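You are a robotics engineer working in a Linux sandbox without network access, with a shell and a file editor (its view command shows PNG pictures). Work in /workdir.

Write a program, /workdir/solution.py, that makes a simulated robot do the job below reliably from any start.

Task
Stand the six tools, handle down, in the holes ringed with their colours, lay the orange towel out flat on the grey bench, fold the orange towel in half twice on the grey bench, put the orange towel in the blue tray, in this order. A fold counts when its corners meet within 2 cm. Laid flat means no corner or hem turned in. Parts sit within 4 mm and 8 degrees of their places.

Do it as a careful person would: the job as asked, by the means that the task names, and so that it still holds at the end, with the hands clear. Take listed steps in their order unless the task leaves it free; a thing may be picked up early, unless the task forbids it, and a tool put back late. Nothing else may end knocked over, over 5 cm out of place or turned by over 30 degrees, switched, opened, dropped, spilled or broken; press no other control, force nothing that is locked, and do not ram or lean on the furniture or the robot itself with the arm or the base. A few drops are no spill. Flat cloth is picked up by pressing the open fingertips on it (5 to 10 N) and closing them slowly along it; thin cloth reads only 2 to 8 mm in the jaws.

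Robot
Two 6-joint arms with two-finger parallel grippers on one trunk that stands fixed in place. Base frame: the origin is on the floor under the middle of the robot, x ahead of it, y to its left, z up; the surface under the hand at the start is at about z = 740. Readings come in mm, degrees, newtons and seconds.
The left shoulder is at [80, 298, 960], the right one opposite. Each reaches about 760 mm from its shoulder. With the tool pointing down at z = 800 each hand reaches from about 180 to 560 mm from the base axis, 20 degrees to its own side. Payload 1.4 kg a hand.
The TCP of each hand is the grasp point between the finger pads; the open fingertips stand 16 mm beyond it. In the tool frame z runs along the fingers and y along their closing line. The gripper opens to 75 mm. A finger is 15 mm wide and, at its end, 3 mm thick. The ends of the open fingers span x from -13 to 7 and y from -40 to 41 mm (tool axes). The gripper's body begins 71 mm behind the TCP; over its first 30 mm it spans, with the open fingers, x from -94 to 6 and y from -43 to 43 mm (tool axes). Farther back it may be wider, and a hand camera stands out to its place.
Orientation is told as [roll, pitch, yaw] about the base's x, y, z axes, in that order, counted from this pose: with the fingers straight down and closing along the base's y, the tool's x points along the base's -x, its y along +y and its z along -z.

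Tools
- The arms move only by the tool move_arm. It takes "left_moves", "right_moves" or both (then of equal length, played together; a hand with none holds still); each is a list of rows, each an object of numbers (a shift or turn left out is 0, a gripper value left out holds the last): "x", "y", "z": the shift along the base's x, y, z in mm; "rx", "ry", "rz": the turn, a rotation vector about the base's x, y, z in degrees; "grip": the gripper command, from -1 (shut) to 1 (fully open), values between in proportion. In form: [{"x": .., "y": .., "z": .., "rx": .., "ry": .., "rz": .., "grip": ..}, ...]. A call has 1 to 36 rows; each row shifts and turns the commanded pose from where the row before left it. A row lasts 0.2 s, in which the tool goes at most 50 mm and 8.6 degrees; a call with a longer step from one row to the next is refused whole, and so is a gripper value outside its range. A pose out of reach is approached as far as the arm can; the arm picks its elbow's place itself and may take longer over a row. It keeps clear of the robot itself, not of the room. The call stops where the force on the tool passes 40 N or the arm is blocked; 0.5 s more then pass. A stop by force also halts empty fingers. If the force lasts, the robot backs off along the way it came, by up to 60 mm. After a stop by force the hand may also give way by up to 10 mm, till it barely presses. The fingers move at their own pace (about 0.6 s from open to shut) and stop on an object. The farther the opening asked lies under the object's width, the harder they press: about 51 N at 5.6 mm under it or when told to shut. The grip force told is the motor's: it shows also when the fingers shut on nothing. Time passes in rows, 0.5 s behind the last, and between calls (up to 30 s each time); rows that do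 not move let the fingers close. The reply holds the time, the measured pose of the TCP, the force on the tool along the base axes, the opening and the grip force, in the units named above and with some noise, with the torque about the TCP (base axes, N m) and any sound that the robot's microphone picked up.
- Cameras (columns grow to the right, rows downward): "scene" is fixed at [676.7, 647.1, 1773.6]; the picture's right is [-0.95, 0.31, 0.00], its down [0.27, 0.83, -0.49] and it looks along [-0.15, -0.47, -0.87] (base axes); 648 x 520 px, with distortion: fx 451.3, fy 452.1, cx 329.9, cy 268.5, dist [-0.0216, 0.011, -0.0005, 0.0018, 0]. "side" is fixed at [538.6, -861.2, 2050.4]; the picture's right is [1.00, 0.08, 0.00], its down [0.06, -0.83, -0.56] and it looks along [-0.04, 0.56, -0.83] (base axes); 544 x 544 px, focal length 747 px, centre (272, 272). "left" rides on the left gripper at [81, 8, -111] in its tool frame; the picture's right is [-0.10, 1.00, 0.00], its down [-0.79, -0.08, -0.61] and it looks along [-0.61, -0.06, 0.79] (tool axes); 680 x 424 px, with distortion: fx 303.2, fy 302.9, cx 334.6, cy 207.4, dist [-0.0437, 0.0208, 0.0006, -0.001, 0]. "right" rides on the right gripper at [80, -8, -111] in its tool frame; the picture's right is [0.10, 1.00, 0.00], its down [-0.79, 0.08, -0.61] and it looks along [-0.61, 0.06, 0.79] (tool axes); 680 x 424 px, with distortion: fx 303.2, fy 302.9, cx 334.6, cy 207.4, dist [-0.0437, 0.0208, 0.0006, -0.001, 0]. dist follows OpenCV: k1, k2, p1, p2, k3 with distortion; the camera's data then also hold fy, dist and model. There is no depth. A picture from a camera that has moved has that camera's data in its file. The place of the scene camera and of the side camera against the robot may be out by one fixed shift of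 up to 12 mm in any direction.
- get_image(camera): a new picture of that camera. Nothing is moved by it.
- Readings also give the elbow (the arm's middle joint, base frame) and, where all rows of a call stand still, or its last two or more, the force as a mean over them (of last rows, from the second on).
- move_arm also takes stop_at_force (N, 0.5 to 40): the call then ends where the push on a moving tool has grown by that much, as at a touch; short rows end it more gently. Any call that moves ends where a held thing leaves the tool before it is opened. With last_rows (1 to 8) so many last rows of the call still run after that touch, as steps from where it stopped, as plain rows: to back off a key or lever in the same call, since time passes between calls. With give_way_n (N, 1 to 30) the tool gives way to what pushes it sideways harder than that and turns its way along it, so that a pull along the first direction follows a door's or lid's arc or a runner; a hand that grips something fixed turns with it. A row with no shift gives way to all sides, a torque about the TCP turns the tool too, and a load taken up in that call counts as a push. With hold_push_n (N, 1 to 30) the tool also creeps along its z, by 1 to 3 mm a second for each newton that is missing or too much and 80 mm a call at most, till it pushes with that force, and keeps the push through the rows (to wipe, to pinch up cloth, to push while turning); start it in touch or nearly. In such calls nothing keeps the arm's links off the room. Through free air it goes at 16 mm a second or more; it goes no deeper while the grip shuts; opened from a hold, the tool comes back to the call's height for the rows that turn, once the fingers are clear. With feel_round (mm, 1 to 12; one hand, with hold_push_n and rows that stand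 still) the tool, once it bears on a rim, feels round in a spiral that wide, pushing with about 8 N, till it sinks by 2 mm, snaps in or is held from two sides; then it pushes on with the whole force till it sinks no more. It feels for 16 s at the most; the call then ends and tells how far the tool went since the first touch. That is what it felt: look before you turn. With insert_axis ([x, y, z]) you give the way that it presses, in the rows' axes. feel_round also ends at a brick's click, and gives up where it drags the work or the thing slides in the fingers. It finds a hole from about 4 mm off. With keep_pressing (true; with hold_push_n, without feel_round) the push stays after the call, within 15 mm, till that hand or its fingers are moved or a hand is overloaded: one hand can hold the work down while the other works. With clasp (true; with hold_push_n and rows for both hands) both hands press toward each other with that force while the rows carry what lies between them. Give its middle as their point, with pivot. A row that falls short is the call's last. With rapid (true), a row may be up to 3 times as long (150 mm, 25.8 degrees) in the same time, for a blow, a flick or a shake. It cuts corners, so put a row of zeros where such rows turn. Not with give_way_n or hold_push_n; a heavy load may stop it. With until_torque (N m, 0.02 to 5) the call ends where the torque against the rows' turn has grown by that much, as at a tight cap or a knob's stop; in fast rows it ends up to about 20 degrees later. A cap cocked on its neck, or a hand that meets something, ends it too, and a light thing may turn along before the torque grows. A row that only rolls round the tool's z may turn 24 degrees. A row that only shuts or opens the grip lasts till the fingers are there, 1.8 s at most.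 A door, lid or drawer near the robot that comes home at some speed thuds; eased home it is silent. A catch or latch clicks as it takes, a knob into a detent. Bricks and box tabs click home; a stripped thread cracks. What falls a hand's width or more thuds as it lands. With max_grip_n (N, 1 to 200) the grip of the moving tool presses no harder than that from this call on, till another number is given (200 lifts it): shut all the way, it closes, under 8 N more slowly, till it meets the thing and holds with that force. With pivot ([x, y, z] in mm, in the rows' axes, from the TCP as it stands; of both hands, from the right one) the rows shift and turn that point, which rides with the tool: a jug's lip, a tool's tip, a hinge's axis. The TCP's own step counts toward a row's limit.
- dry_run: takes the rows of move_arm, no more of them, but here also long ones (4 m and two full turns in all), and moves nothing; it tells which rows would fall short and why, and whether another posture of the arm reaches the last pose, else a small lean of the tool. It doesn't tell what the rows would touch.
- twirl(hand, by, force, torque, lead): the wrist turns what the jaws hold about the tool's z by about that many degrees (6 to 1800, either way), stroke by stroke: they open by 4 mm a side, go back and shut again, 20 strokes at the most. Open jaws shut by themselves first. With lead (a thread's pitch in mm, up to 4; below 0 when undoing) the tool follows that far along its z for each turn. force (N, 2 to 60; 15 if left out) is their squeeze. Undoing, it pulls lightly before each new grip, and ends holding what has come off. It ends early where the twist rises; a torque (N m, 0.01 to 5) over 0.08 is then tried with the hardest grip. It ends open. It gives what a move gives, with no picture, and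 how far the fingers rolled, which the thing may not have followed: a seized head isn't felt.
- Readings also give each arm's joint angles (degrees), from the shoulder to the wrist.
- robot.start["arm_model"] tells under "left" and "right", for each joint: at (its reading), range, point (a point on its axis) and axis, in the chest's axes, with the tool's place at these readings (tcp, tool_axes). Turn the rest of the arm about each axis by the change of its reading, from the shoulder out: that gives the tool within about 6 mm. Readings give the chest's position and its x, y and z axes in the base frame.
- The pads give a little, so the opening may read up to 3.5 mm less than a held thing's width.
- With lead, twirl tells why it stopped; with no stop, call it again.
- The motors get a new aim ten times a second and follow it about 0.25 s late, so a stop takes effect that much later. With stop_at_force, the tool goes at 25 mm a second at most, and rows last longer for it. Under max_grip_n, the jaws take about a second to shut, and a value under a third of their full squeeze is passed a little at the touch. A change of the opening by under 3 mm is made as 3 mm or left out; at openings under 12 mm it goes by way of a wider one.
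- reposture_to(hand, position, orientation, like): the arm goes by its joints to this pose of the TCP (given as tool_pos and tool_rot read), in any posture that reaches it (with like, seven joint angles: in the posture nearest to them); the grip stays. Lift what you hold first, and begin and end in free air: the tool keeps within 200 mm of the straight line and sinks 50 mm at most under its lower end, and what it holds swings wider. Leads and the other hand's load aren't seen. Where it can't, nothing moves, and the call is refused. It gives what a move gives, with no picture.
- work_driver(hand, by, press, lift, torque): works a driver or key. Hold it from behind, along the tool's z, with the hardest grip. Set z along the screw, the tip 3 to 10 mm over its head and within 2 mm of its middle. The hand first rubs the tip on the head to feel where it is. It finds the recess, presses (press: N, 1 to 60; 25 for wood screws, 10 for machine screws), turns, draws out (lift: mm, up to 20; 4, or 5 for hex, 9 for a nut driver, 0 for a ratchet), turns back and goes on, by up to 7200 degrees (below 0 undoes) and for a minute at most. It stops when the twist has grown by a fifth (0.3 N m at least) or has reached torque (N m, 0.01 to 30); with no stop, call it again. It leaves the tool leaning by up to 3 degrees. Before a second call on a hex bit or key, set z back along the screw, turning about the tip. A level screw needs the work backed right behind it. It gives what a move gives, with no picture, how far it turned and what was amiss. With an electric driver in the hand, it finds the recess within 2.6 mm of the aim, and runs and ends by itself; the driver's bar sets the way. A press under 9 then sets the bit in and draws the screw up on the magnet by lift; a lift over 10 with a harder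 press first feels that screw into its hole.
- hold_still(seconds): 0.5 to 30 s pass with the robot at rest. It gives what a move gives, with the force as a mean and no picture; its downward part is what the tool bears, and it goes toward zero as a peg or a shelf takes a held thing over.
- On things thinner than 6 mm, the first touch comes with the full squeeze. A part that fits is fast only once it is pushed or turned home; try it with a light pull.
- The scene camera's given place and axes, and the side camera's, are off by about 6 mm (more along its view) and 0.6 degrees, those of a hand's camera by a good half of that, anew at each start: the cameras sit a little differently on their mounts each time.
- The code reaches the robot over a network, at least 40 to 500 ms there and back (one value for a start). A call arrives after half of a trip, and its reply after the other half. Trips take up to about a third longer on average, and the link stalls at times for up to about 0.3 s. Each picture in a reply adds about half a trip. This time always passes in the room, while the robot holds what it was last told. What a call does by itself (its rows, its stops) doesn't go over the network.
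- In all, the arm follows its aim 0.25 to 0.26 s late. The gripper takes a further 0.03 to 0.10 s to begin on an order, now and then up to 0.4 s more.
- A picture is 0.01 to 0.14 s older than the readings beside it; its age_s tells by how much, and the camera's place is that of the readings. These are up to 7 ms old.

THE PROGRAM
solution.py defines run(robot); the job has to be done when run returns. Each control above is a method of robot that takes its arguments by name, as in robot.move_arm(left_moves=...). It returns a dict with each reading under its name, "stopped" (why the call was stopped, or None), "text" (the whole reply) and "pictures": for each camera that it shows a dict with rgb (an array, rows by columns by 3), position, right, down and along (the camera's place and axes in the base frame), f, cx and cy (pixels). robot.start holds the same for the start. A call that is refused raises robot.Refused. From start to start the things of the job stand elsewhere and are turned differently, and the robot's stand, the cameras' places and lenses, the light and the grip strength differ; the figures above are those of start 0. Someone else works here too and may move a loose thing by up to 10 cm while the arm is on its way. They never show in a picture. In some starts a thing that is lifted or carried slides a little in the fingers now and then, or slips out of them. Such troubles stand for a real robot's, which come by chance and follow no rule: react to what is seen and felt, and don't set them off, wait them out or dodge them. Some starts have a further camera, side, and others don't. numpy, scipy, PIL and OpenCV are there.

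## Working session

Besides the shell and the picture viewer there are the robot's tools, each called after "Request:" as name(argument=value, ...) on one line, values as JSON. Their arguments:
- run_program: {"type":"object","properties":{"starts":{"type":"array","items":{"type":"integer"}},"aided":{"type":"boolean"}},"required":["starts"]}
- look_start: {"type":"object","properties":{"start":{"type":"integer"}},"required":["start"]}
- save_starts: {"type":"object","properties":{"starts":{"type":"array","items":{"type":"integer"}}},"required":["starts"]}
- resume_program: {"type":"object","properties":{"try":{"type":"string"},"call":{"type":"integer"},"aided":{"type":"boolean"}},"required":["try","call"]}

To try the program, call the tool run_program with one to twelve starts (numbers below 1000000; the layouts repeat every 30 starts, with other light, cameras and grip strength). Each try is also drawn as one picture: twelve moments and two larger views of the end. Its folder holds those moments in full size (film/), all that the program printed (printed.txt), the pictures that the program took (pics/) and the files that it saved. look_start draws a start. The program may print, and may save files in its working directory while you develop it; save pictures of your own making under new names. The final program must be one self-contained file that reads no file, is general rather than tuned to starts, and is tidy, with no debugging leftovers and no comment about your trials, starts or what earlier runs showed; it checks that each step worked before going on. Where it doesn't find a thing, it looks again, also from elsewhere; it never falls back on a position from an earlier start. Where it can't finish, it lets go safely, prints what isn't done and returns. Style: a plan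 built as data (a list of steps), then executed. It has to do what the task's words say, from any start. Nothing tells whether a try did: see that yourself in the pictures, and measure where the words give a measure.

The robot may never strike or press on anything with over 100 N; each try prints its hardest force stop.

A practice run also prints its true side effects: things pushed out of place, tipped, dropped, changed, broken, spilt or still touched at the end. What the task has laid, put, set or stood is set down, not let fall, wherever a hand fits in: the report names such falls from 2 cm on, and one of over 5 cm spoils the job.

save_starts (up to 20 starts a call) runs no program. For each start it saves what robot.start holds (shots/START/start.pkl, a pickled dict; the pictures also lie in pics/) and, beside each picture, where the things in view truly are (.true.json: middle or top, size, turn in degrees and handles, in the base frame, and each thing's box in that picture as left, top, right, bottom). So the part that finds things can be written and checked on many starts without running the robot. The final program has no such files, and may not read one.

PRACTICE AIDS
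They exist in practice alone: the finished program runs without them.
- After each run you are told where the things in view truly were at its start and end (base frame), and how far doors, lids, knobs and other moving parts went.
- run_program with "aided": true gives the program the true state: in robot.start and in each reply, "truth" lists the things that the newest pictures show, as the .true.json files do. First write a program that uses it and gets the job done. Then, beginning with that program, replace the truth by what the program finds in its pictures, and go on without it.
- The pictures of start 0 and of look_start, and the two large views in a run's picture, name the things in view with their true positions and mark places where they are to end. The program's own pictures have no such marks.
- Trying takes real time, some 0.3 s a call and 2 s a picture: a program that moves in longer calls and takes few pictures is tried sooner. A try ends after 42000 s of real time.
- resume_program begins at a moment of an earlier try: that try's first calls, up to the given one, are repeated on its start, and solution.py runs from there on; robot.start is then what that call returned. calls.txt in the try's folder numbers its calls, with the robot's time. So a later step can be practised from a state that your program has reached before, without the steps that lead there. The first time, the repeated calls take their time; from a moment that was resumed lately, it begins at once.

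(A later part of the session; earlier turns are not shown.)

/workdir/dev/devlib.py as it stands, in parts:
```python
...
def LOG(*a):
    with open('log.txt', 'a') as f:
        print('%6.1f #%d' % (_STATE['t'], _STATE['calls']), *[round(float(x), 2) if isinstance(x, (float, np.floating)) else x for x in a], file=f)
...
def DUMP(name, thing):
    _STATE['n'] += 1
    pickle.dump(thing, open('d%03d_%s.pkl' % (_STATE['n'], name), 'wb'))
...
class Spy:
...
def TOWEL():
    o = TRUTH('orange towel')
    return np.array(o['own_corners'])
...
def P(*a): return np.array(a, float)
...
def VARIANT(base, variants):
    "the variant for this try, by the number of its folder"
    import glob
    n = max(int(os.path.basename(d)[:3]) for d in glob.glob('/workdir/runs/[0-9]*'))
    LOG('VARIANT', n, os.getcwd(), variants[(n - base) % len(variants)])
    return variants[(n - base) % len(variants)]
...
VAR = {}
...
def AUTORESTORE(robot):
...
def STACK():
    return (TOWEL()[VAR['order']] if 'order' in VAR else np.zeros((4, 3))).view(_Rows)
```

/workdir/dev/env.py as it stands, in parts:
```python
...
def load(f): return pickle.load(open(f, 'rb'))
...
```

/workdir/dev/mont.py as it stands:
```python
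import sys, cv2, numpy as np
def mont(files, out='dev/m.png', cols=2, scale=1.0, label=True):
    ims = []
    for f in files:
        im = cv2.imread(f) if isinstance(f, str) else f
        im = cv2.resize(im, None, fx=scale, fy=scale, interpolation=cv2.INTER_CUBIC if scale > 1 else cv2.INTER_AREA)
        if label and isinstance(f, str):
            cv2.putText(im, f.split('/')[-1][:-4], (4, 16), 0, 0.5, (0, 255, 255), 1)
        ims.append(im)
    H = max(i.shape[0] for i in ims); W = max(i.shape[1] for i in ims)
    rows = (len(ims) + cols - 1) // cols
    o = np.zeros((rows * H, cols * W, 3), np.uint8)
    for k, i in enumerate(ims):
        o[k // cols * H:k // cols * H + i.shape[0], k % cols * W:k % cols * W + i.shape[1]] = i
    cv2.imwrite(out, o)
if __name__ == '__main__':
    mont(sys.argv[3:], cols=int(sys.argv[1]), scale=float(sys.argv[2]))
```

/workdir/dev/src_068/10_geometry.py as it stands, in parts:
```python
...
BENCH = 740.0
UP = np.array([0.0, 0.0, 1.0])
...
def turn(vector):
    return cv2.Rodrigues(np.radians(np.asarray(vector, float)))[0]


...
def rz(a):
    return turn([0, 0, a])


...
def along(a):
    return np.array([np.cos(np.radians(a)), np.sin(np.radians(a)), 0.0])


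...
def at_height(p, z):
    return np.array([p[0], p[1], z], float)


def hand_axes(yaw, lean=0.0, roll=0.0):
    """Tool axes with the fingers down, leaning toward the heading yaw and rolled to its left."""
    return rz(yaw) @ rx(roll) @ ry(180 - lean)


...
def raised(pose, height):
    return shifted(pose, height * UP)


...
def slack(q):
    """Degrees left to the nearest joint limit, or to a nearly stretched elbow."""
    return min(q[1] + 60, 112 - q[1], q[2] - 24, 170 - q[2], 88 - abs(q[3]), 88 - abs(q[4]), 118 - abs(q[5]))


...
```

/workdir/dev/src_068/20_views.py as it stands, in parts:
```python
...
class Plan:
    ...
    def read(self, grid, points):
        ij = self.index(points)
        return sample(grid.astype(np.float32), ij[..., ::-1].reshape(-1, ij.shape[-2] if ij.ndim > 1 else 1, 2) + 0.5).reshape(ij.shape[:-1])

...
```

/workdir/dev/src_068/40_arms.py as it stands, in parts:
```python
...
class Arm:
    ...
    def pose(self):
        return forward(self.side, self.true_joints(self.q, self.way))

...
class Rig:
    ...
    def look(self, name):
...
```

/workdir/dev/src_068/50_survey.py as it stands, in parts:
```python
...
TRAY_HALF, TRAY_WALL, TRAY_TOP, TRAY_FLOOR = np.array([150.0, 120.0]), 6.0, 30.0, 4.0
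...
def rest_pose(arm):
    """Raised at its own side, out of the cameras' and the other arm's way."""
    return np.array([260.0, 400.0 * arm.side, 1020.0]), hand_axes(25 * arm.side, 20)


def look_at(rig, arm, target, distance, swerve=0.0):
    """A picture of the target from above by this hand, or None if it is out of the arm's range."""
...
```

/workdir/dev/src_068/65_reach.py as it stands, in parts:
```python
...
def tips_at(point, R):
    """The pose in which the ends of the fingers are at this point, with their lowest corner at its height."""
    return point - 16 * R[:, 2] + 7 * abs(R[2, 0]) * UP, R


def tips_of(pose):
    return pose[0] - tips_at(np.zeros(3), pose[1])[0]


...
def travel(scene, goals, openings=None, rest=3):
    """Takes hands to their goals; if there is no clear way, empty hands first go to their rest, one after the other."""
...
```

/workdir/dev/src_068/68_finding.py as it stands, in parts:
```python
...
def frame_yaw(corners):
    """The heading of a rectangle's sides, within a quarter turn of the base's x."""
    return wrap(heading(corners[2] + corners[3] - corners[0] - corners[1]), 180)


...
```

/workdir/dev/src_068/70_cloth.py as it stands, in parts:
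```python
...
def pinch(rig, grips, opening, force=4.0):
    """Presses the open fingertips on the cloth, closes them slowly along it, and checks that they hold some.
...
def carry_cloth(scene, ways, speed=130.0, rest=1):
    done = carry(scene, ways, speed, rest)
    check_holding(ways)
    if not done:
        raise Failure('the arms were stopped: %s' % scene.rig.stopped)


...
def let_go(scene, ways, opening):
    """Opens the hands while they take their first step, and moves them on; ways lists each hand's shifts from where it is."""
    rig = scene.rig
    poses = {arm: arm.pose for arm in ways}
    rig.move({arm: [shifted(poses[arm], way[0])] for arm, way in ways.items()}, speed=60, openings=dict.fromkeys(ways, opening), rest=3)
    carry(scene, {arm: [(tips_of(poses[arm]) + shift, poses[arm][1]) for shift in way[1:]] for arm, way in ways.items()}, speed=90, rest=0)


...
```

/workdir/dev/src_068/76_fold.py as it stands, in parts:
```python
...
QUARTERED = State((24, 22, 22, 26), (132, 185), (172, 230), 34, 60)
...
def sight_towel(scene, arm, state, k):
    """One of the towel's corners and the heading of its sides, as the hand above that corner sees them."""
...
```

View /workdir/dev/m.png

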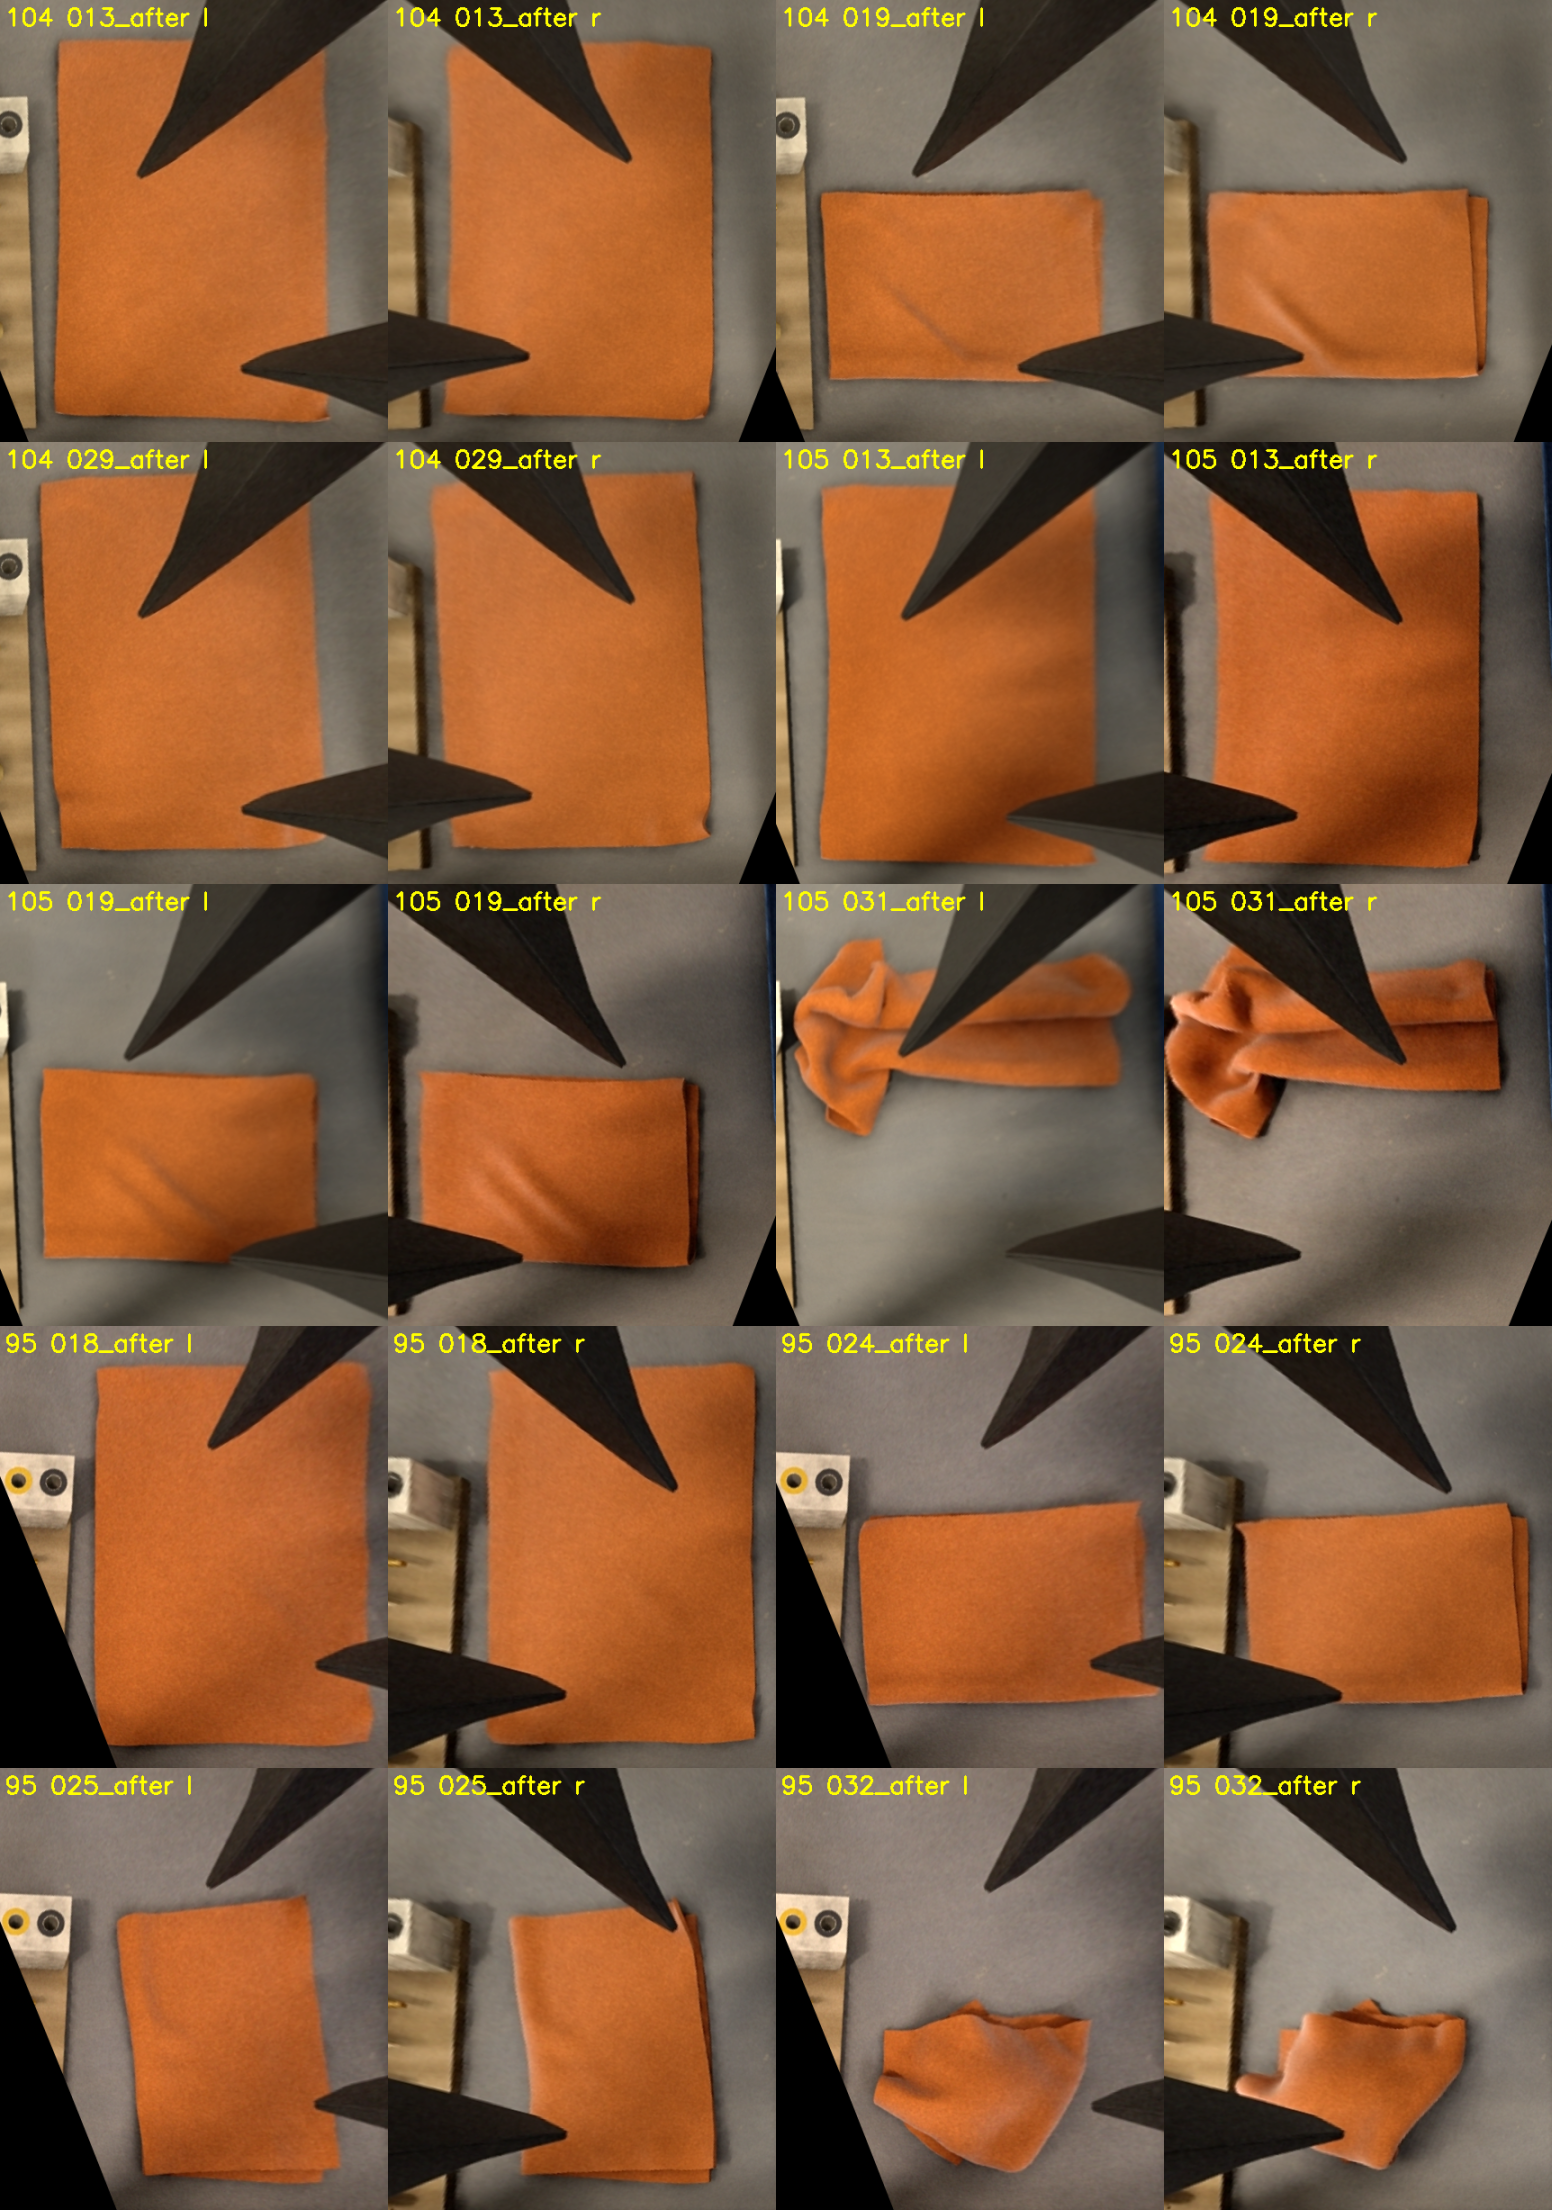

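```bash
cd /workdir; cat > dev/s.py <<'EOF'
import sys,re,glob,numpy as np,json
run=sys.argv[1]
dirs=sorted(glob.glob(f'/workdir/runs/{run}_start*'),key=lambda d:int(d.split('start')[-1]))
if len(sys.argv)>2: dirs=[f'/workdir/runs/{run}_start{s}' for s in sys.argv[2:]]
for d in dirs:
    print('==',d.split('/')[-1])
    for l in open(d+'/log.txt'):
        m=re.match(r'\s*([\d.]+) #(\d+)\s+(\S+)(.*)',l)
        if not m: continue
        t,n,key,rest=m.groups()
        if key in('DONE','NOT') and 'flat' not in rest and '| [[' in rest:
            C=np.array(json.loads(rest.split('| ')[-1])); name=rest.split(' open')[0][-14:]
            if 'again' in name or 'tray' in name:
                D=np.linalg.norm(C[:,None,:2]-C[None,:,:2],axis=2)
                rel=C-[*C[0,:2],740]
                print('  #%s %s %s A2 %s B2 %s B1 %s z %s max %.0f'%(n,key,name,rel[1,:2].astype(int),rel[3,:2].astype(int),rel[2,:2].astype(int),rel[[0,1,3,2],2].astype(int),D.max()))
            else:
                print('  #%s %s %s A %s B %s z %s'%(n,key,name,(C[1]-C[0])[:2].astype(int),(C[3]-C[2])[:2].astype(int),(C[:,2]-740).astype(int)))
        if key in('HELD','HUNG','IN','CARRY'): print('     ',key,rest[:150].replace('.0','').replace(', ',','))
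EOF
python3 dev/s.py 068 90 92 96 97 99 100 107 109
```

```text
== 068_start90
  #210 DONE  towel in half A [0 4] B [ 2 11] z [ 3 14  7 10]
  #225 DONE wel lengthwise A [4 0] B [ 9 -1] z [ 3 13  6 10]
  #249 DONE  in half again A2 [5 0] B2 [ 8 -1] B1 [-13  -5] z [ 3  9 16 21] max 21
      CARRY  (16,16) 9 | [[503,-157,743],[508,-157,749],[490,-162,761],[511,-158,756]]
      HELD  9 [40.6 -1.4  3. ] [[-1,0,7],[-3,-4,16],[-6,8,43],[-5,-5,21]]
      HUNG  8.6 [[-1,2,1],[-3,-0,12],[-3,19,35],[-4,1,17]]
      IN  8.3 [192.9   1.9 268.1] [[196,8,273],[192,5,282],[186,19,307],[190,6,288]]
      IN  8.3 [ 7.2  0.6 14.3] [[11,7,20],[9,2,28],[4,11,55],[7,2,34]]
  #272 DONE el in the tray A2 [-10 -17] B2 [-13 -21] B1 [-27  -6] z [ 7  7 12 23] max 28
== 068_start92
  #280 DONE  towel in half A [-2 10] B [12 19] z [3 6 8 4]
  #295 DONE wel lengthwise A [10  1] B [ 18 -12] z [3 6 7 4]
  #321 DONE  in half again A2 [11  2] B2 [16 -2] B1 [ 5 13] z [ 3  6 18 24] max 19
      CARRY  (16,16) 6 | [[457,-144,743],[468,-142,746],[462,-131,764],[473,-146,758]]
      HELD  8.8 [38.3 -1.9  3.2] [[-9,22,11],[-10,12,12],[-11,9,37],[-14,6,29]]
      HUNG  8.6 [[-6,21,8],[-7,12,11],[-7,15,36],[-11,10,29]]
      IN  8.4 [191.   -0.9 270.1] [[164,9,280],[164,-1,284],[160,-3,307],[158,-2,299]]
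      IN  8.4 [ 2.9  0.3 15.3] [[-18,13,26],[-18,2,27],[-22,-4,50],[-25,-2,43]]
  #343 DONE el in the tray A2 [  0 -19] B2 [ -1 -28] B1 [  7 -22] z [ 7  7 17 28] max 28
== 068_start96
  #166 DONE  towel in half A [ 0 13] B [17 24] z [3 6 8 3]
  #181 DONE wel lengthwise A [14 -1] B [ 22 -17] z [3 6 7 3]
  #204 DONE  in half again A2 [15 -2] B2 [-4  5] B1 [ 2 20] z [ 3  7 21 25] max 26
      CARRY  (16,16) 6 | [[486,-96,743],[501,-98,747],[488,-76,765],[482,-91,761]]
      HELD  7.8 [35.3  1.5  3.9] [[-4,10,6],[-5,-1,10],[-3,-1,23],[-6,8,26]]
      HUNG  7.8 [[-2,12,2],[-3,2,9],[-1,6,21],[-3,15,22]]
      IN  7.7 [191.1   1.9 270.1] [[184,12,275],[183,2,281],[182,2,294],[179,9,295]]
      IN  7.5 [ 2.4  3.1 13.8] [[-1,13,19],[-2,1,23],[-2,-0,36],[-5,6,38]]
  #228 DONE el in the tray A2 [  4 -22] B2 [ 1 -7] B1 [19 -6] z [ 7  7 24 28] max 22
== 068_start97
  #171 DONE  towel in half A [ 1 14] B [16 21] z [ 8 14  4  7]
  #187 DONE wel lengthwise A [14  0] B [ 19 -14] z [ 8 15  5  8]
  #212 DONE  in half again A2 [14  0] B2 [14 -3] B1 [-5 15] z [ 5 11 18 28] max 26
      CARRY  (14,30) 9 | [[475,-133,745],[489,-133,751],[470,-118,768],[489,-136,758]]
      HELD  8.7 [38.5 -1.4  1.3] [[-15,9,13],[-15,-1,14],[-19,0,32],[-22,-1,26]]
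      HUNG  8.4 [[-9,11,8],[-9,2,12],[-7,7,29],[-12,5,25]]
      IN  8.1 [193.1   0.1 267.6] [[185,8,280],[186,-3,282],[188,-3,299],[183,-1,295]]
      IN  8.1 [ 3.2 -4.1 14. ] [[-1,2,25],[-1,-8,25],[-1,-10,42],[-6,-9,37]]
  #235 DONE el in the tray A2 [  1 -18] B2 [  1 -20] B1 [13 -3] z [ 7  7 22 29] max 21
== 068_start99
  #160 DONE  towel in half A [0 9] B [14 20] z [ 6 14  3  3]
  #175 DONE wel lengthwise A [10  1] B [ 20 -12] z [ 6 14  3  3]
  #199 DONE  in half again A2 [ 8 -1] B2 [22  1] B1 [ 5 14] z [ 3  9 17 25] max 22
      CARRY  (14,30) 9 | [[503,-165,743],[511,-166,749],[508,-151,765],[525,-164,757]]
      HELD  8.6 [ 24.5 -31.1  -0.7] [[-3,9,9],[-4,4,13],[-9,-2,37],[-11,-4,26]]
      HUNG  8.2 [[-5,5,2],[-5,1,6],[-4,-3,30],[-8,-5,21]]
      IN  7.8 [191.3  -0.2 269.9] [[195,8,275],[196,3,278],[194,-9,301],[192,-5,291]]
      IN  7.8 [ 2.5  0.7 17. ] [[13,8,22],[13,4,24],[10,-11,46],[8,-6,36]]
  #221 DONE el in the tray A2 [  0 -13] B2 [  5 -27] B1 [ 12 -17] z [ 7 11 19 32] max 27
== 068_start100
  #172 DONE  towel in half A [-2 12] B [11 14] z [3 9 5 5]
  #187 DONE wel lengthwise A [11  1] B [ 14 -13] z [3 9 4 5]
  #210 DONE  in half again A2 [11  2] B2 [5 4] B1 [-3 10] z [ 3  8 24 24] max 16
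      CARRY  (16,16) 9 | [[464,-74,743],[475,-72,748],[461,-64,764],[469,-70,764]]
      HELD  8.2 [37.7 -1.2  5.3] [[1,15,4],[-1,6,10],[-2,17,32],[-8,15,33]]
      HUNG  8 [[1,14,2],[-1,7,12],[-2,25,27],[-8,24,29]]
      IN  7.7 [192.5  -0.3 269.4] [[179,11,273],[177,2,280],[176,11,300],[171,10,302]]
      IN  7.5 [ 3.1 -0.2 13.5] [[-9,14,17],[-11,5,23],[-13,12,43],[-18,11,45]]
  #231 DONE el in the tray A2 [ -5 -21] B2 [ -9 -22] B1 [ -4 -16] z [ 7  8 24 35] max 24
== 068_start107
  #182 DONE  towel in half A [-2  7] B [ 0 12] z [ 3  8  3 11]
  #198 DONE wel lengthwise A [7 2] B [12 -2] z [ 3  8  3 10]
  #223 DONE  in half again A2 [6 1] B2 [30  0] B1 [-11   7] z [ 3  8 10 22] max 42
      CARRY  (16,16) 9 | [[456,-145,743],[462,-144,748],[445,-138,762],[486,-145,750]]
      HELD  7.6 [34.8 -1.   5.8] [[-36,20,-3],[-12,17,12],[-7,16,34],[-11,-6,9]]
      HUNG  7.2 [[-83,61,-256],[-10,18,7],[-4,26,24],[-9,-4,10]]
      IN  6.8 [189.7  -0.8 268. ] [[106,111,34],[180,10,281],[189,16,296],[181,-12,278]]
      IN  6.8 [ 2.2  0.3 12.1] [[146,141,10],[-8,13,22],[-4,17,42],[-5,-10,20]]
  #247 NOT el in the tray A2 [ -76 -206] B2 [ -83 -228] B1 [ -72 -178] z [14  8 18 19] max 243
== 068_start109
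  #162 DONE  towel in half A [-1 10] B [ 2 13] z [ 3 12  9 10]
  #178 DONE wel lengthwise A [10  1] B [13 -3] z [ 3 12  8 10]
  #202 DONE  in half again A2 [10  0] B2 [14 -1] B1 [-1  3] z [ 3 10 16 22] max 16
      CARRY  (14,30) 9 | [[479,-168,743],[489,-168,750],[478,-165,762],[493,-169,756]]
      HELD  8.6 [40.2  4.  -0.2] [[5,-11,10],[4,-20,13],[-6,-16,29],[1,-23,19]]
      HUNG  8.2 [[6,-2,0],[6,-12,5],[0,-4,22],[4,-12,12]]
      IN  7.8 [190.9   0.9 271.1] [[214,15,274],[215,6,279],[213,21,304],[213,4,285]]
      IN  7.8 [ 4.7 -1.9 15.6] [[36,6,19],[36,-2,23],[30,13,47],[33,-5,29]]
  #225 DONE el in the tray A2 [ -4 -20] B2 [ -1 -27] B1 [-11 -15] z [ 7  9 19 23] max 27
```

```bash
cd /workdir; python3 dev/pick.py 068 intray right 3 0.95 90 92 96 97 99 100 109; cat dev/t10.py; cat dev/env.py
```

```text
def WATCH(scene, tag, arm):
    views = [look(scene, n) for n in [arm.name, 'scene']]
    DUMP(tag, views); LOG(tag.upper(), REPORT(), STACK())
def run(robot):
    robot = Spy(robot)
    scene, = AUTORESTORE(robot); rig = scene.rig
    c = TOWEL(); VAR['order'] = list(np.argsort(-c[:, 2]))
    gap, opening, roll, force, follow, high, offset, skew = VARIANT(65, [(10, 70, 14, 9, 18, 250, 42, 10), (10, 70, 3, 10, 18, 250, 42, 10), (10, 70, 14, 9, 18, 235, 75, 0)])
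    arm, other = rig.left, rig.right
    LOG('START', REPORT(), STACK())
    def grip_at(corners):
        inward = heading(corners[0] - corners[3]) + 90 - skew
        s, co = np.sin(np.radians(roll)), np.cos(np.radians(roll))
        point = at_height(corners[3] + offset * unit(corners[0] - corners[3]), BENCH) + (opening / 2 * co - gap) * along(inward) + opening / 2 * s * UP
        R = turn(-roll * along(inward + 90)) @ hand_axes(inward + 90 * arm.side, 8)
        pose = tips_at(point, R)
        LOG('grip', inward, arm.slack(pose), scene.room(arm, pose, opening))
        return pose, follow * along(inward) - opening / 2 * s * UP, inward
    travel(scene, {arm: raised(grip_at(scene.towel)[0], 80)}, {arm: opening}, rest=4)
    view, corners = look(scene, arm.name), scene.towel.copy(); DUMP('hover', [view])
    corners[3] = sight_corner(view, QUARTERED, corners, 3)[:2]
    pose, shift, inward = grip_at(corners)
    middle = at_height(corners.mean(0), BENCH)
    pinch(rig, {arm: (pose, shift)}, opening, force)
    LOG('HELD', arm.width, (tips_of(arm.pose) - at_height(corners[3], BENCH)) @ rz(inward), ((STACK() - tips_of(arm.pose)) @ rz(inward)).round().tolist())
    tips, R, d = tips_of(arm.pose), pose[1], along(inward)
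    R0 = hand_axes(inward + 90 * arm.side, 8)
    carry_cloth(scene, {arm: [(tips + 10 * d + 60 * UP, R), (tips + 60 * d + 150 * UP, R0), (tips + 110 * d + high * UP, R0)]}, speed=100, rest=4)
    LOG('HUNG', arm.width, ((STACK() - tips_of(arm.pose)) @ rz(inward)).round().tolist())
    WATCH(scene, 'hung', other)
    end = at_height(tips, BENCH) + [-30, -20, 0]
    carry_cloth(scene, {arm: [(end + 190 * d + high * UP, R0), (end + 180 * d + 200 * UP, R0), (end + 120 * d + 150 * UP, R0), (end + 50 * d + 80 * UP, R0), (end + 10 * d + 35 * UP, R), (end + 14 * UP, R)]}, speed=100, rest=2)
    LOG('LAID', arm.width, ((STACK() - tips_of(arm.pose)) @ rz(inward)).round().tolist())
    let_go(scene, {arm: [-10 * d + 8 * UP, -45 * d + 16 * UP, -55 * d + 90 * UP]}, 50)
    views = overview(scene, [arm, other]); DUMP('after', views)
    LOG('END', lies_as(QUARTERED, scene, views), REPORT(), ((STACK() - at_height(STACK().mean(0), BENCH)) @ rz(inward)).round().tolist())
import glob, sys
sys.path.insert(0, '/workdir/dev')
for _f in sorted(glob.glob('/workdir/dev/src/[0-9]*.py')) + ['/workdir/dev/devlib.py']:
    exec(compile(open(_f).read(), _f, 'exec'))
ALIAS()
from mont import mont
def LOG(*a): print(*[round(float(x), 2) if isinstance(x, (float, np.floating)) else x for x in a])
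def SAVE(name, image): pass
def DUMP(name, thing): pass
def load(f): return pickle.load(open(f, 'rb'))
import json
def picture_of(f):
    p = json.load(open(f[:-4] + '.json')); p['rgb'] = cv2.imread(f)[..., ::-1].copy(); return p
class Replay:
    "gives the pictures of a run in their order"
    def __init__(self, run):
        self.start = load('/workdir/shots/%s/start.pkl' % run.split('start')[1])
        self.files = [f for f in sorted(glob.glob('/workdir/runs/%s/pics/*.png' % run)) if not os.path.basename(f).startswith('000')]
    def get_image(self, camera):
        f = self.files.pop(0); assert camera in os.path.basename(f), (f, camera)
        return {'pictures': {camera: picture_of(f)}}
def survey_views(run, n=14):
    r = Replay(run); rig = Rig(r); views = []
    while len(views) < n:
        name = os.path.basename(r.files[0])[:-4].split('_')[-1]
        if name == 'right' and len(views) > 4 and views[-1].name == 'left': break
        views.append(rig.look(name))
    return rig, views
class Fake:
    "a robot that goes exactly where it is told"
    Refused = Exception
    def __init__(self, scene): self.scene = scene
def fake(scene):
    rig = scene.rig
    def play(aims, grips=None, rest=0, **k):
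        for a in aims:
            a.aim = aims[a][-1]; a.q = a.aim.copy()
            if grips and a in grips: a.width = max(grips[a][-1], 4)
        return True
    rig.play = play
    for a in rig.arms.values(): a.aims = lambda track: track
```

View /workdir/dev/m.png

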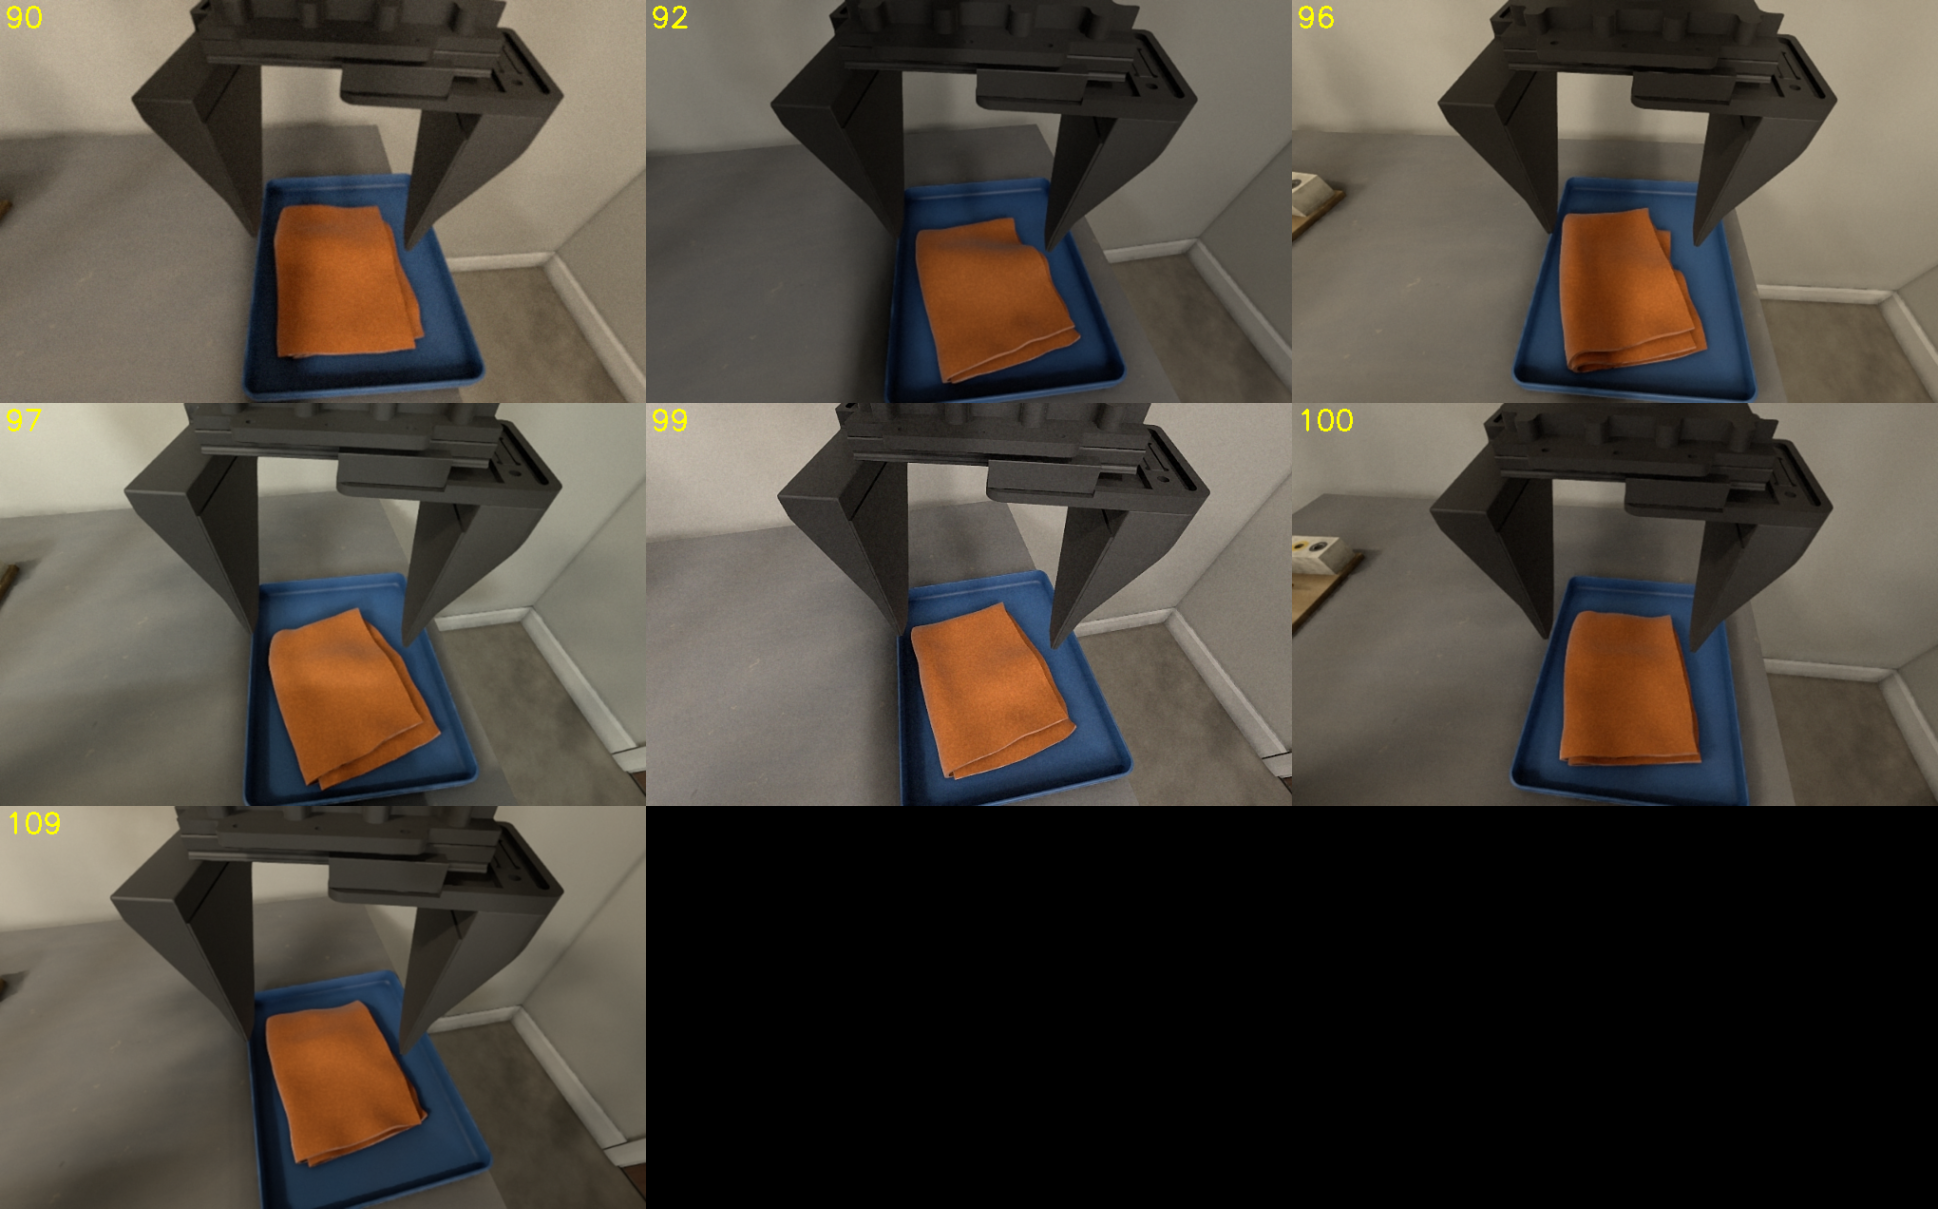

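```bash
cd /workdir/dev; cat > /tmp/f.py <<'EOF'
exec(open('/workdir/dev/env.py').read())
scene,_=load('/workdir/runs/068_start109/cp_202.pkl'); arm=scene.rig.right
print(scene.towel, scene.tray.pose[0], scene.tray.yaw)
def axes(inward, roll, lean): return turn(-roll * along(inward + 90)) @ hand_axes(inward - 90, lean)
print('pick')
for xy in ((455,-75),(480,-130),(505,-170)):
  for lean in (0,6,15,25):
    print(xy,lean,[ (r,round(arm.slack(tips_at(P(*xy,740)+35*along(135),axes(135,r,lean))))) for r in (14,30,45,55)], [ (r,round(arm.slack(tips_at(P(*xy,1010)+140*along(135),axes(135,r,lean))))) for r in (-30,-45,-60)])
print('tray')
for xy in ((300,-385),(375,-375),(450,-350),(590,-343)):
  for inward in (45,65):
   for lean in (6,25):
    out=[]
    for s,z in ((190,272),(180,200),(120,150),(50,80),(0,14)):
        end=P(*xy,744)+rz(inward-45)@[-76,-49,0]
        ok=[r for r in range(10,-75,-5) if arm.slack(tips_at(end+s*along(inward)+z*UP,axes(inward,r,lean)))>3]
        out.append(min(ok) if ok else None)
    print(xy,inward,lean,out)
EOF
python3 /tmp/f.py; grep -h "   carry" ../runs/068_start{109,100,99,92}/log.txt | tail -50 | grep "'r'" | grep -v "'l'" | cut -c1-200 | tail -12
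```

```text
[[ 360.6   33.3]
 [ 320.2 -173.2]
 [ 480.2 -188.8]
 [ 504.5   20.6]] [ 397.9 -410.2  740. ] 0.9449086811271172
pick
(455, -75) 0 [(14, 30), (30, 12), (45, -15), (55, -23)] [(-30, -23), (-45, -25), (-60, -27)]
(455, -75) 6 [(14, 43), (30, 31), (45, 6), (55, -15)] [(-30, -16), (-45, -18), (-60, -19)]
(455, -75) 15 [(14, 60), (30, 50), (45, 36), (55, 22)] [(-30, 3), (-45, -1), (-60, -10)]
(455, -75) 25 [(14, 67), (30, 51), (45, 37), (55, 28)] [(-30, 27), (-45, 26), (-60, 25)]
(480, -130) 0 [(14, 29), (30, -2), (45, -19), (55, -28)] [(-30, -13), (-45, -13), (-60, -13)]
(480, -130) 6 [(14, 40), (30, 24), (45, -12), (55, -21)] [(-30, -5), (-45, -5), (-60, -11)]
(480, -130) 15 [(14, 57), (30, 42), (45, 23), (55, -10)] [(-30, 17), (-45, 17), (-60, 16)]
(480, -130) 25 [(14, 64), (30, 49), (45, 36), (55, 29)] [(-30, 35), (-45, 39), (-60, 28)]
(505, -170) 0 [(14, 23), (30, -14), (45, -26), (55, -34)] [(-30, -13), (-45, -8), (-60, -11)]
(505, -170) 6 [(14, 36), (30, 9), (45, -19), (55, -28)] [(-30, 5), (-45, 8), (-60, 7)]
(505, -170) 15 [(14, 52), (30, 34), (45, -9), (55, -18)] [(-30, 23), (-45, 27), (-60, 29)]
(505, -170) 25 [(14, 62), (30, 48), (45, 33), (55, 12)] [(-30, 40), (-45, 46), (-60, 31)]
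tray
(300, -385) 45 6 [-5, -25, -45, -70, -70]
(300, -385) 45 25 [-20, -35, -55, -70, -70]
(300, -385) 65 6 [-10, -35, -60, -70, -70]
(300, -385) 65 25 [-30, -50, -70, -70, -70]
(375, -375) 45 6 [5, -15, -30, -55, -70]
(375, -375) 45 25 [-10, -30, -45, -65, -70]
(375, -375) 65 6 [0, -25, -50, -70, -70]
(375, -375) 65 25 [-30, -50, -65, -70, -70]
(450, -350) 45 6 [None, 0, -20, -40, -55]
(450, -350) 45 25 [0, -15, -35, -55, -65]
(450, -350) 65 6 [None, -10, -30, -55, -70]
(450, -350) 65 25 [-15, -35, -55, -70, -70]
(590, -343) 45 6 [None, None, None, 0, -20]
(590, -343) 45 25 [None, None, 0, -25, -40]
(590, -343) 65 6 [None, None, None, 0, -20]
(590, -343) 65 25 [None, 10, -15, -45, -65]
 263.7 #133    carry {'r': '-2/8/35/32'}
 268.9 #135    carry {'r': '-18/4/28/112 -34/2/9/165 -49/15/13/176 -49/32/20/192 -49/40/9/193'}
 274.2 #136    carry {'r': '-50/48/9/193'}
 276.6 #137    carry {'r': '-50/56/24/193 -50/64/34/191 -50/64/17/183 -50/64/22/184 -50/56/32/189 -50/40/19/187 -50/24/9/183 -50/15/7/183'}
 279.2 #138    carry {'r': '-50/10/12/190 -50/5/15/173 -50/0/17/113'}
 313.3 #155    carry {'r': '3/38/22/188'}
 346.4 #170    carry {'r': '10/0/30/82'}
 438.9 #216    carry {'r': '-49/0/45/76'}
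 619.5 #327    carry {'r': '41/13/25/95 41/13/12/157 42/17/13/172 43/24/13/181'}
 624.2 #328    carry {'r': '19/22/10/179 -1/27/19/182 -23/24/10/168 -45/29/14/160'}
 629.6 #332    carry {'r': '-45/28/16/164 -45/21/19/158 -45/13/21/122 -45/16/42/78 -46/20/54/37 -46/20/57/21'}
 636.9 #334    carry {'r': '-45/20/52/7 -45/20/38/69'}
```

```bash
cd /workdir/dev; cat > t11.py <<'EOF'
def OFFS(yaw):
    "A2, B2, B1 against A1: toward the open side, toward the first crease"
    c = np.asarray(STACK()); d = cdist(c[:, :2], c[:, :2]).max()
    return str(((c[[1, 3, 2]] - c[0]) @ rz(yaw))[:, :2].round().astype(int).tolist()).replace(' ', '') + ' z %s max %.0f' % ((c[[0, 1, 3, 2], 2] - 740).astype(int), d)
def run(robot):
    robot = Spy(robot)
    scene, = AUTORESTORE(robot); rig = scene.rig; arm = rig.right
    o = np.argsort(TOWEL()[:, 2]); VAR['order'] = [o[0], o[1], o[3], o[2]]
    base = dict(dir=135, side=0, opening=70, depth=60, follow=18, rolls=(14, 30), lean=6, force=9, hang=(12, 12, 12, 15, 20, 20), hlean=6, release=((-10, 10), (-50, 22), (-56, 90)), high=272, low=14)
    v = dict(base, **VARIANT(69, VARIANTS))
    def axes(inward, roll, lean): return turn(-roll * along(inward + 90)) @ hand_axes(inward - 90, lean)
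    def grip_at(corner, yaw):
        inward = yaw + v['dir']
        point = corner + (v['depth'] - v['opening'] / 2) * along(inward) + v['side'] * along(inward + 90)
        return tips_at(point + v['opening'] / 2 * np.sin(np.radians(v['rolls'][0])) * UP, axes(inward, v['rolls'][0], v['lean'])), tips_at(point + v['follow'] * along(inward), axes(inward, v['rolls'][1], v['lean']))
    travel(scene, {arm: raised(grip_at(at_height(scene.towel[2], BENCH), frame_yaw(scene.towel))[0], 80), rig.left: rest_pose(rig.left)}, {arm: v['opening']}, rest=4)
    corner, yaw = sight_towel(scene, arm, QUARTERED, 2)
    LOG('START', OFFS(yaw), 'corner', (corner - STACK()[0]) @ rz(yaw))
    pinch(rig, {arm: grip_at(corner, yaw)}, v['opening'], v['force'])
    tips, inward = tips_of(arm.pose), yaw + v['dir']
    LOG('  HELD', arm.width, (tips - corner) @ rz(inward), ((STACK() - tips) @ rz(inward)).round().tolist())
    r0, r1 = v['rolls'][1], v['hang'][0]
    carry_cloth(scene, {arm: [(tips + s * along(inward) + z * UP, axes(inward, r, v['hlean'])) for s, z, r in ((10, 60, r0), (60, 150, (r0 + r1) / 2), (110, v['high'], r1))]}, speed=100, rest=2)
    LOG('  HUNG', arm.width, ((STACK() - tips_of(arm.pose)) @ rz(inward)).round().tolist())
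    DUMP('hung', [look(scene, 'scene')])
    frame = scene.tray.pose; yaw = scene.tray.yaw - 90; inward = yaw + v['dir']
    end = frame[0] + frame[1] @ [-104, -78, TRAY_FLOOR] + 40 * along(inward) + v['side'] * along(inward + 90)
    way = v.get('way', ((190, v['high']), (180, 200), (120, 150), (50, 80), (10, 35), (0, v['low'])))
    carry_cloth(scene, {arm: [(end + s * along(inward) + z * UP, axes(inward, r, v['hlean'])) for (s, z), r in zip(way, v['hang'])]}, speed=100, rest=2)
    LOG('  IN', arm.width, (tips_of(arm.pose) - end) @ rz(inward), ((STACK() - tips_of(arm.pose)) @ rz(inward)).round().tolist())
    let_go(scene, {arm: [s * along(inward) + z * UP for s, z in v['release']]}, v.get('wide', 50))
    view = look_at(rig, arm, frame[0], 330); DUMP('intray', [look(scene, 'right')])
    LOG('END', OFFS(yaw))
VARIANTS = [dict(rolls=(14, 45), lean=20, hlean=25, hang=(-20, -30, -40, -30, 10, 30)),
            dict(opening=62, depth=46, follow=27),
            dict(dir=90, side=35, opening=64, depth=52, follow=20, high=250),
            dict(release=((0, 4), (0, 30), (0, 90)), low=24),
            ]
EOF
./build.sh t11.py 2>&1 | tail -3; cat build.sh
```

```text
cat: t11.py: No such file or directory
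#!/bin/bash
# usage: build.sh main.py
cd /workdir; cat dev/src/[0-9]*.py dev/devlib.py "$1" > solution.py && python3 -c "
import ast;ast.parse(open('/workdir/solution.py').read())" && date
```

```bash
cd /workdir; dev/build.sh dev/t11.py
```

```text
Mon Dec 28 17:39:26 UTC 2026
```

Request:
resume_program(try="068_start109", call=202, aided=true)

```text
start 109: the program ran to its end; ended at 411 s after 17 calls; force stops 0; side effects: towel tray was pushed out of place; picture: runs/069_start109/film.png
truly, at the start (base frame, mm): tool stand middle [649.0, 257.0, 772.0], turned -83.0 degrees; red mop brush middle [366.0, 222.0, 770.0], turned 7.0 degrees; blue ball stylus middle [408.0, 230.0, 770.0], turned 7.0 degrees; yellow sponge stick middle [451.0, 234.0, 770.0], turned 7.0 degrees; green rubber shaper middle [493.0, 243.0, 770.0], turned 7.0 degrees; purple liner brush middle [536.0, 245.0, 770.0], turned 7.0 degrees; black hole punch middle [579.0, 251.0, 770.0], turned 7.0 degrees; orange towel middle [509.0, -27.0, 762.0], its own corners [[435.0, 19.0, 743.0], [503.0, -89.0, 745.0], [628.0, -125.0, 747.0], [494.0, 34.0, 764.0]], 30% lying open; grey bench top [530.0, -35.0, 740.0], turned -90.0 degrees; blue tray top [410.0, -327.0, 744.0], turned -75.0 degrees; blue tray middle [410.0, -327.0, 755.0], turned -75.0 degrees; tool board middle [514.0, 240.0, 754.0], turned -83.0 degrees
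truly, at the end (base frame, mm): tool stand middle [649.0, 257.0, 772.0], turned -83.0 degrees; red mop brush middle [366.0, 223.0, 770.0], turned 7.0 degrees; blue ball stylus middle [408.0, 230.0, 770.0], turned 7.0 degrees; yellow sponge stick middle [451.0, 235.0, 770.0], turned 7.0 degrees; green rubber shaper middle [493.0, 244.0, 770.0], turned 7.0 degrees; purple liner brush middle [536.0, 246.0, 770.0], turned 7.0 degrees; black hole punch middle [579.0, 251.0, 770.0], turned 7.0 degrees; orange towel middle [405.0, -389.0, 756.0], its own corners [[320.0, -476.0, 748.0], [336.0, -481.0, 756.0], [332.0, -468.0, 772.0], [317.0, -464.0, 747.0]], 27% lying open; grey bench top [530.0, -35.0, 740.0], turned -90.0 degrees; blue tray top [416.0, -394.0, 744.0], turned -87.0 degrees; blue tray middle [416.0, -394.0, 755.0], turned -87.0 degrees; tool board middle [514.0, 240.0, 754.0], turned -83.0 degrees
```

```bash
cd /workdir; cut -c1-230 runs/069*/log.txt
```

```text
 372.2 #202 restored (np.float64(2.5087600626539763), '/workdir/runs/068_start109/cp_202.pkl')
 372.2 #202 VARIANT 69 /workdir/runs/069_start109 {'rolls': (14, 45), 'lean': 20, 'hlean': 25, 'hang': (-20, -30, -40, -30, 10, 30)}
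 372.2 #202    travel 70 0 53.07 71.07
 377.5 #204   sight right [[2.0, -27.0], [10.0, -17.0], [2.0, 1.0], [-4.0, -34.0]] [136.  64. 208. 128.] 1.0
 377.5 #204   corner right 2 [ 482.3 -188. ] [-0.1 -0. ] [ 0. 64. 88.  0.] 1.0
 377.5 #204 START [[10,1],[14,0],[-1,3]] z [ 3 10 16 22] max 16 corner | [4.5,-19.7,-3.0]
 384.4 #209   low [-0.7 -0.9  2.7] [-0.9 -1.2  1.6]
 387.8 #210   shut [ 0.4 -8.5 -2.4] [-4.1 -1.  10.2] 8.7 | [[471,-148,750],[475,-150,755],[476,-169,777],[462,-149,745]] 0.25
 387.8 #210   HELD 8.7 [36.3  5.3 -2.4] [[6.0, -16.0, 7.0], [1.0, -23.0, 12.0], [-18.0, -13.0, 39.0], [-3.0, -25.0, 17.0]]
 387.8 #210    carry {'r': '31/50/36/53 38/27/53/145 42/25/46/179 46/31/36/192'}
 392.7 #211   HUNG 8.6 [[5.0, -8.0, -1.0], [8.0, -15.0, 7.0], [21.0, -0.0, 32.0], [10.0, -16.0, 14.0]]
 392.7 #212    carry {'r': '17/30/27/190 -11/30/15/185 -41/34/11/180 -40/39/18/170 -34/46/18/118 -37/38/51/82 -41/26/36/67 -46/26/26/30 -52/31/31/11'}
 403.2 #214   IN 8.6 [ 1.6 -0.3 13.9] [[33.0, 3.0, -1.0], [29.0, -4.0, 6.0], [20.0, 2.0, 36.0], [27.0, -6.0, 11.0]]
 404.8 #215    carry {'r': '-54/24/53/8 -51/31/42/61'}
 411.0 #219 END [[12,3],[17,19],[4,15]] z [ 7  8 16 32] max 25
```

```bash
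cd /workdir; ls runs | tail -3; tail -8 dev/t11.py | cut -c1-200
```

```text
068_start97
068_start99
069_start109
    let_go(scene, {arm: [s * along(inward) + z * UP for s, z in v['release']]}, v.get('wide', 50))
    view = look_at(rig, arm, frame[0], 330); DUMP('intray', [look(scene, 'right')])
    LOG('END', OFFS(yaw))
VARIANTS = [dict(rolls=(14, 45), lean=20, hlean=25, hang=(-20, -30, -40, -30, 10, 30)),
            dict(opening=62, depth=46, follow=27),
            dict(dir=90, side=35, opening=64, depth=52, follow=20, high=250),
            dict(release=((0, 4), (0, 30), (0, 90)), low=24),
            ]
```

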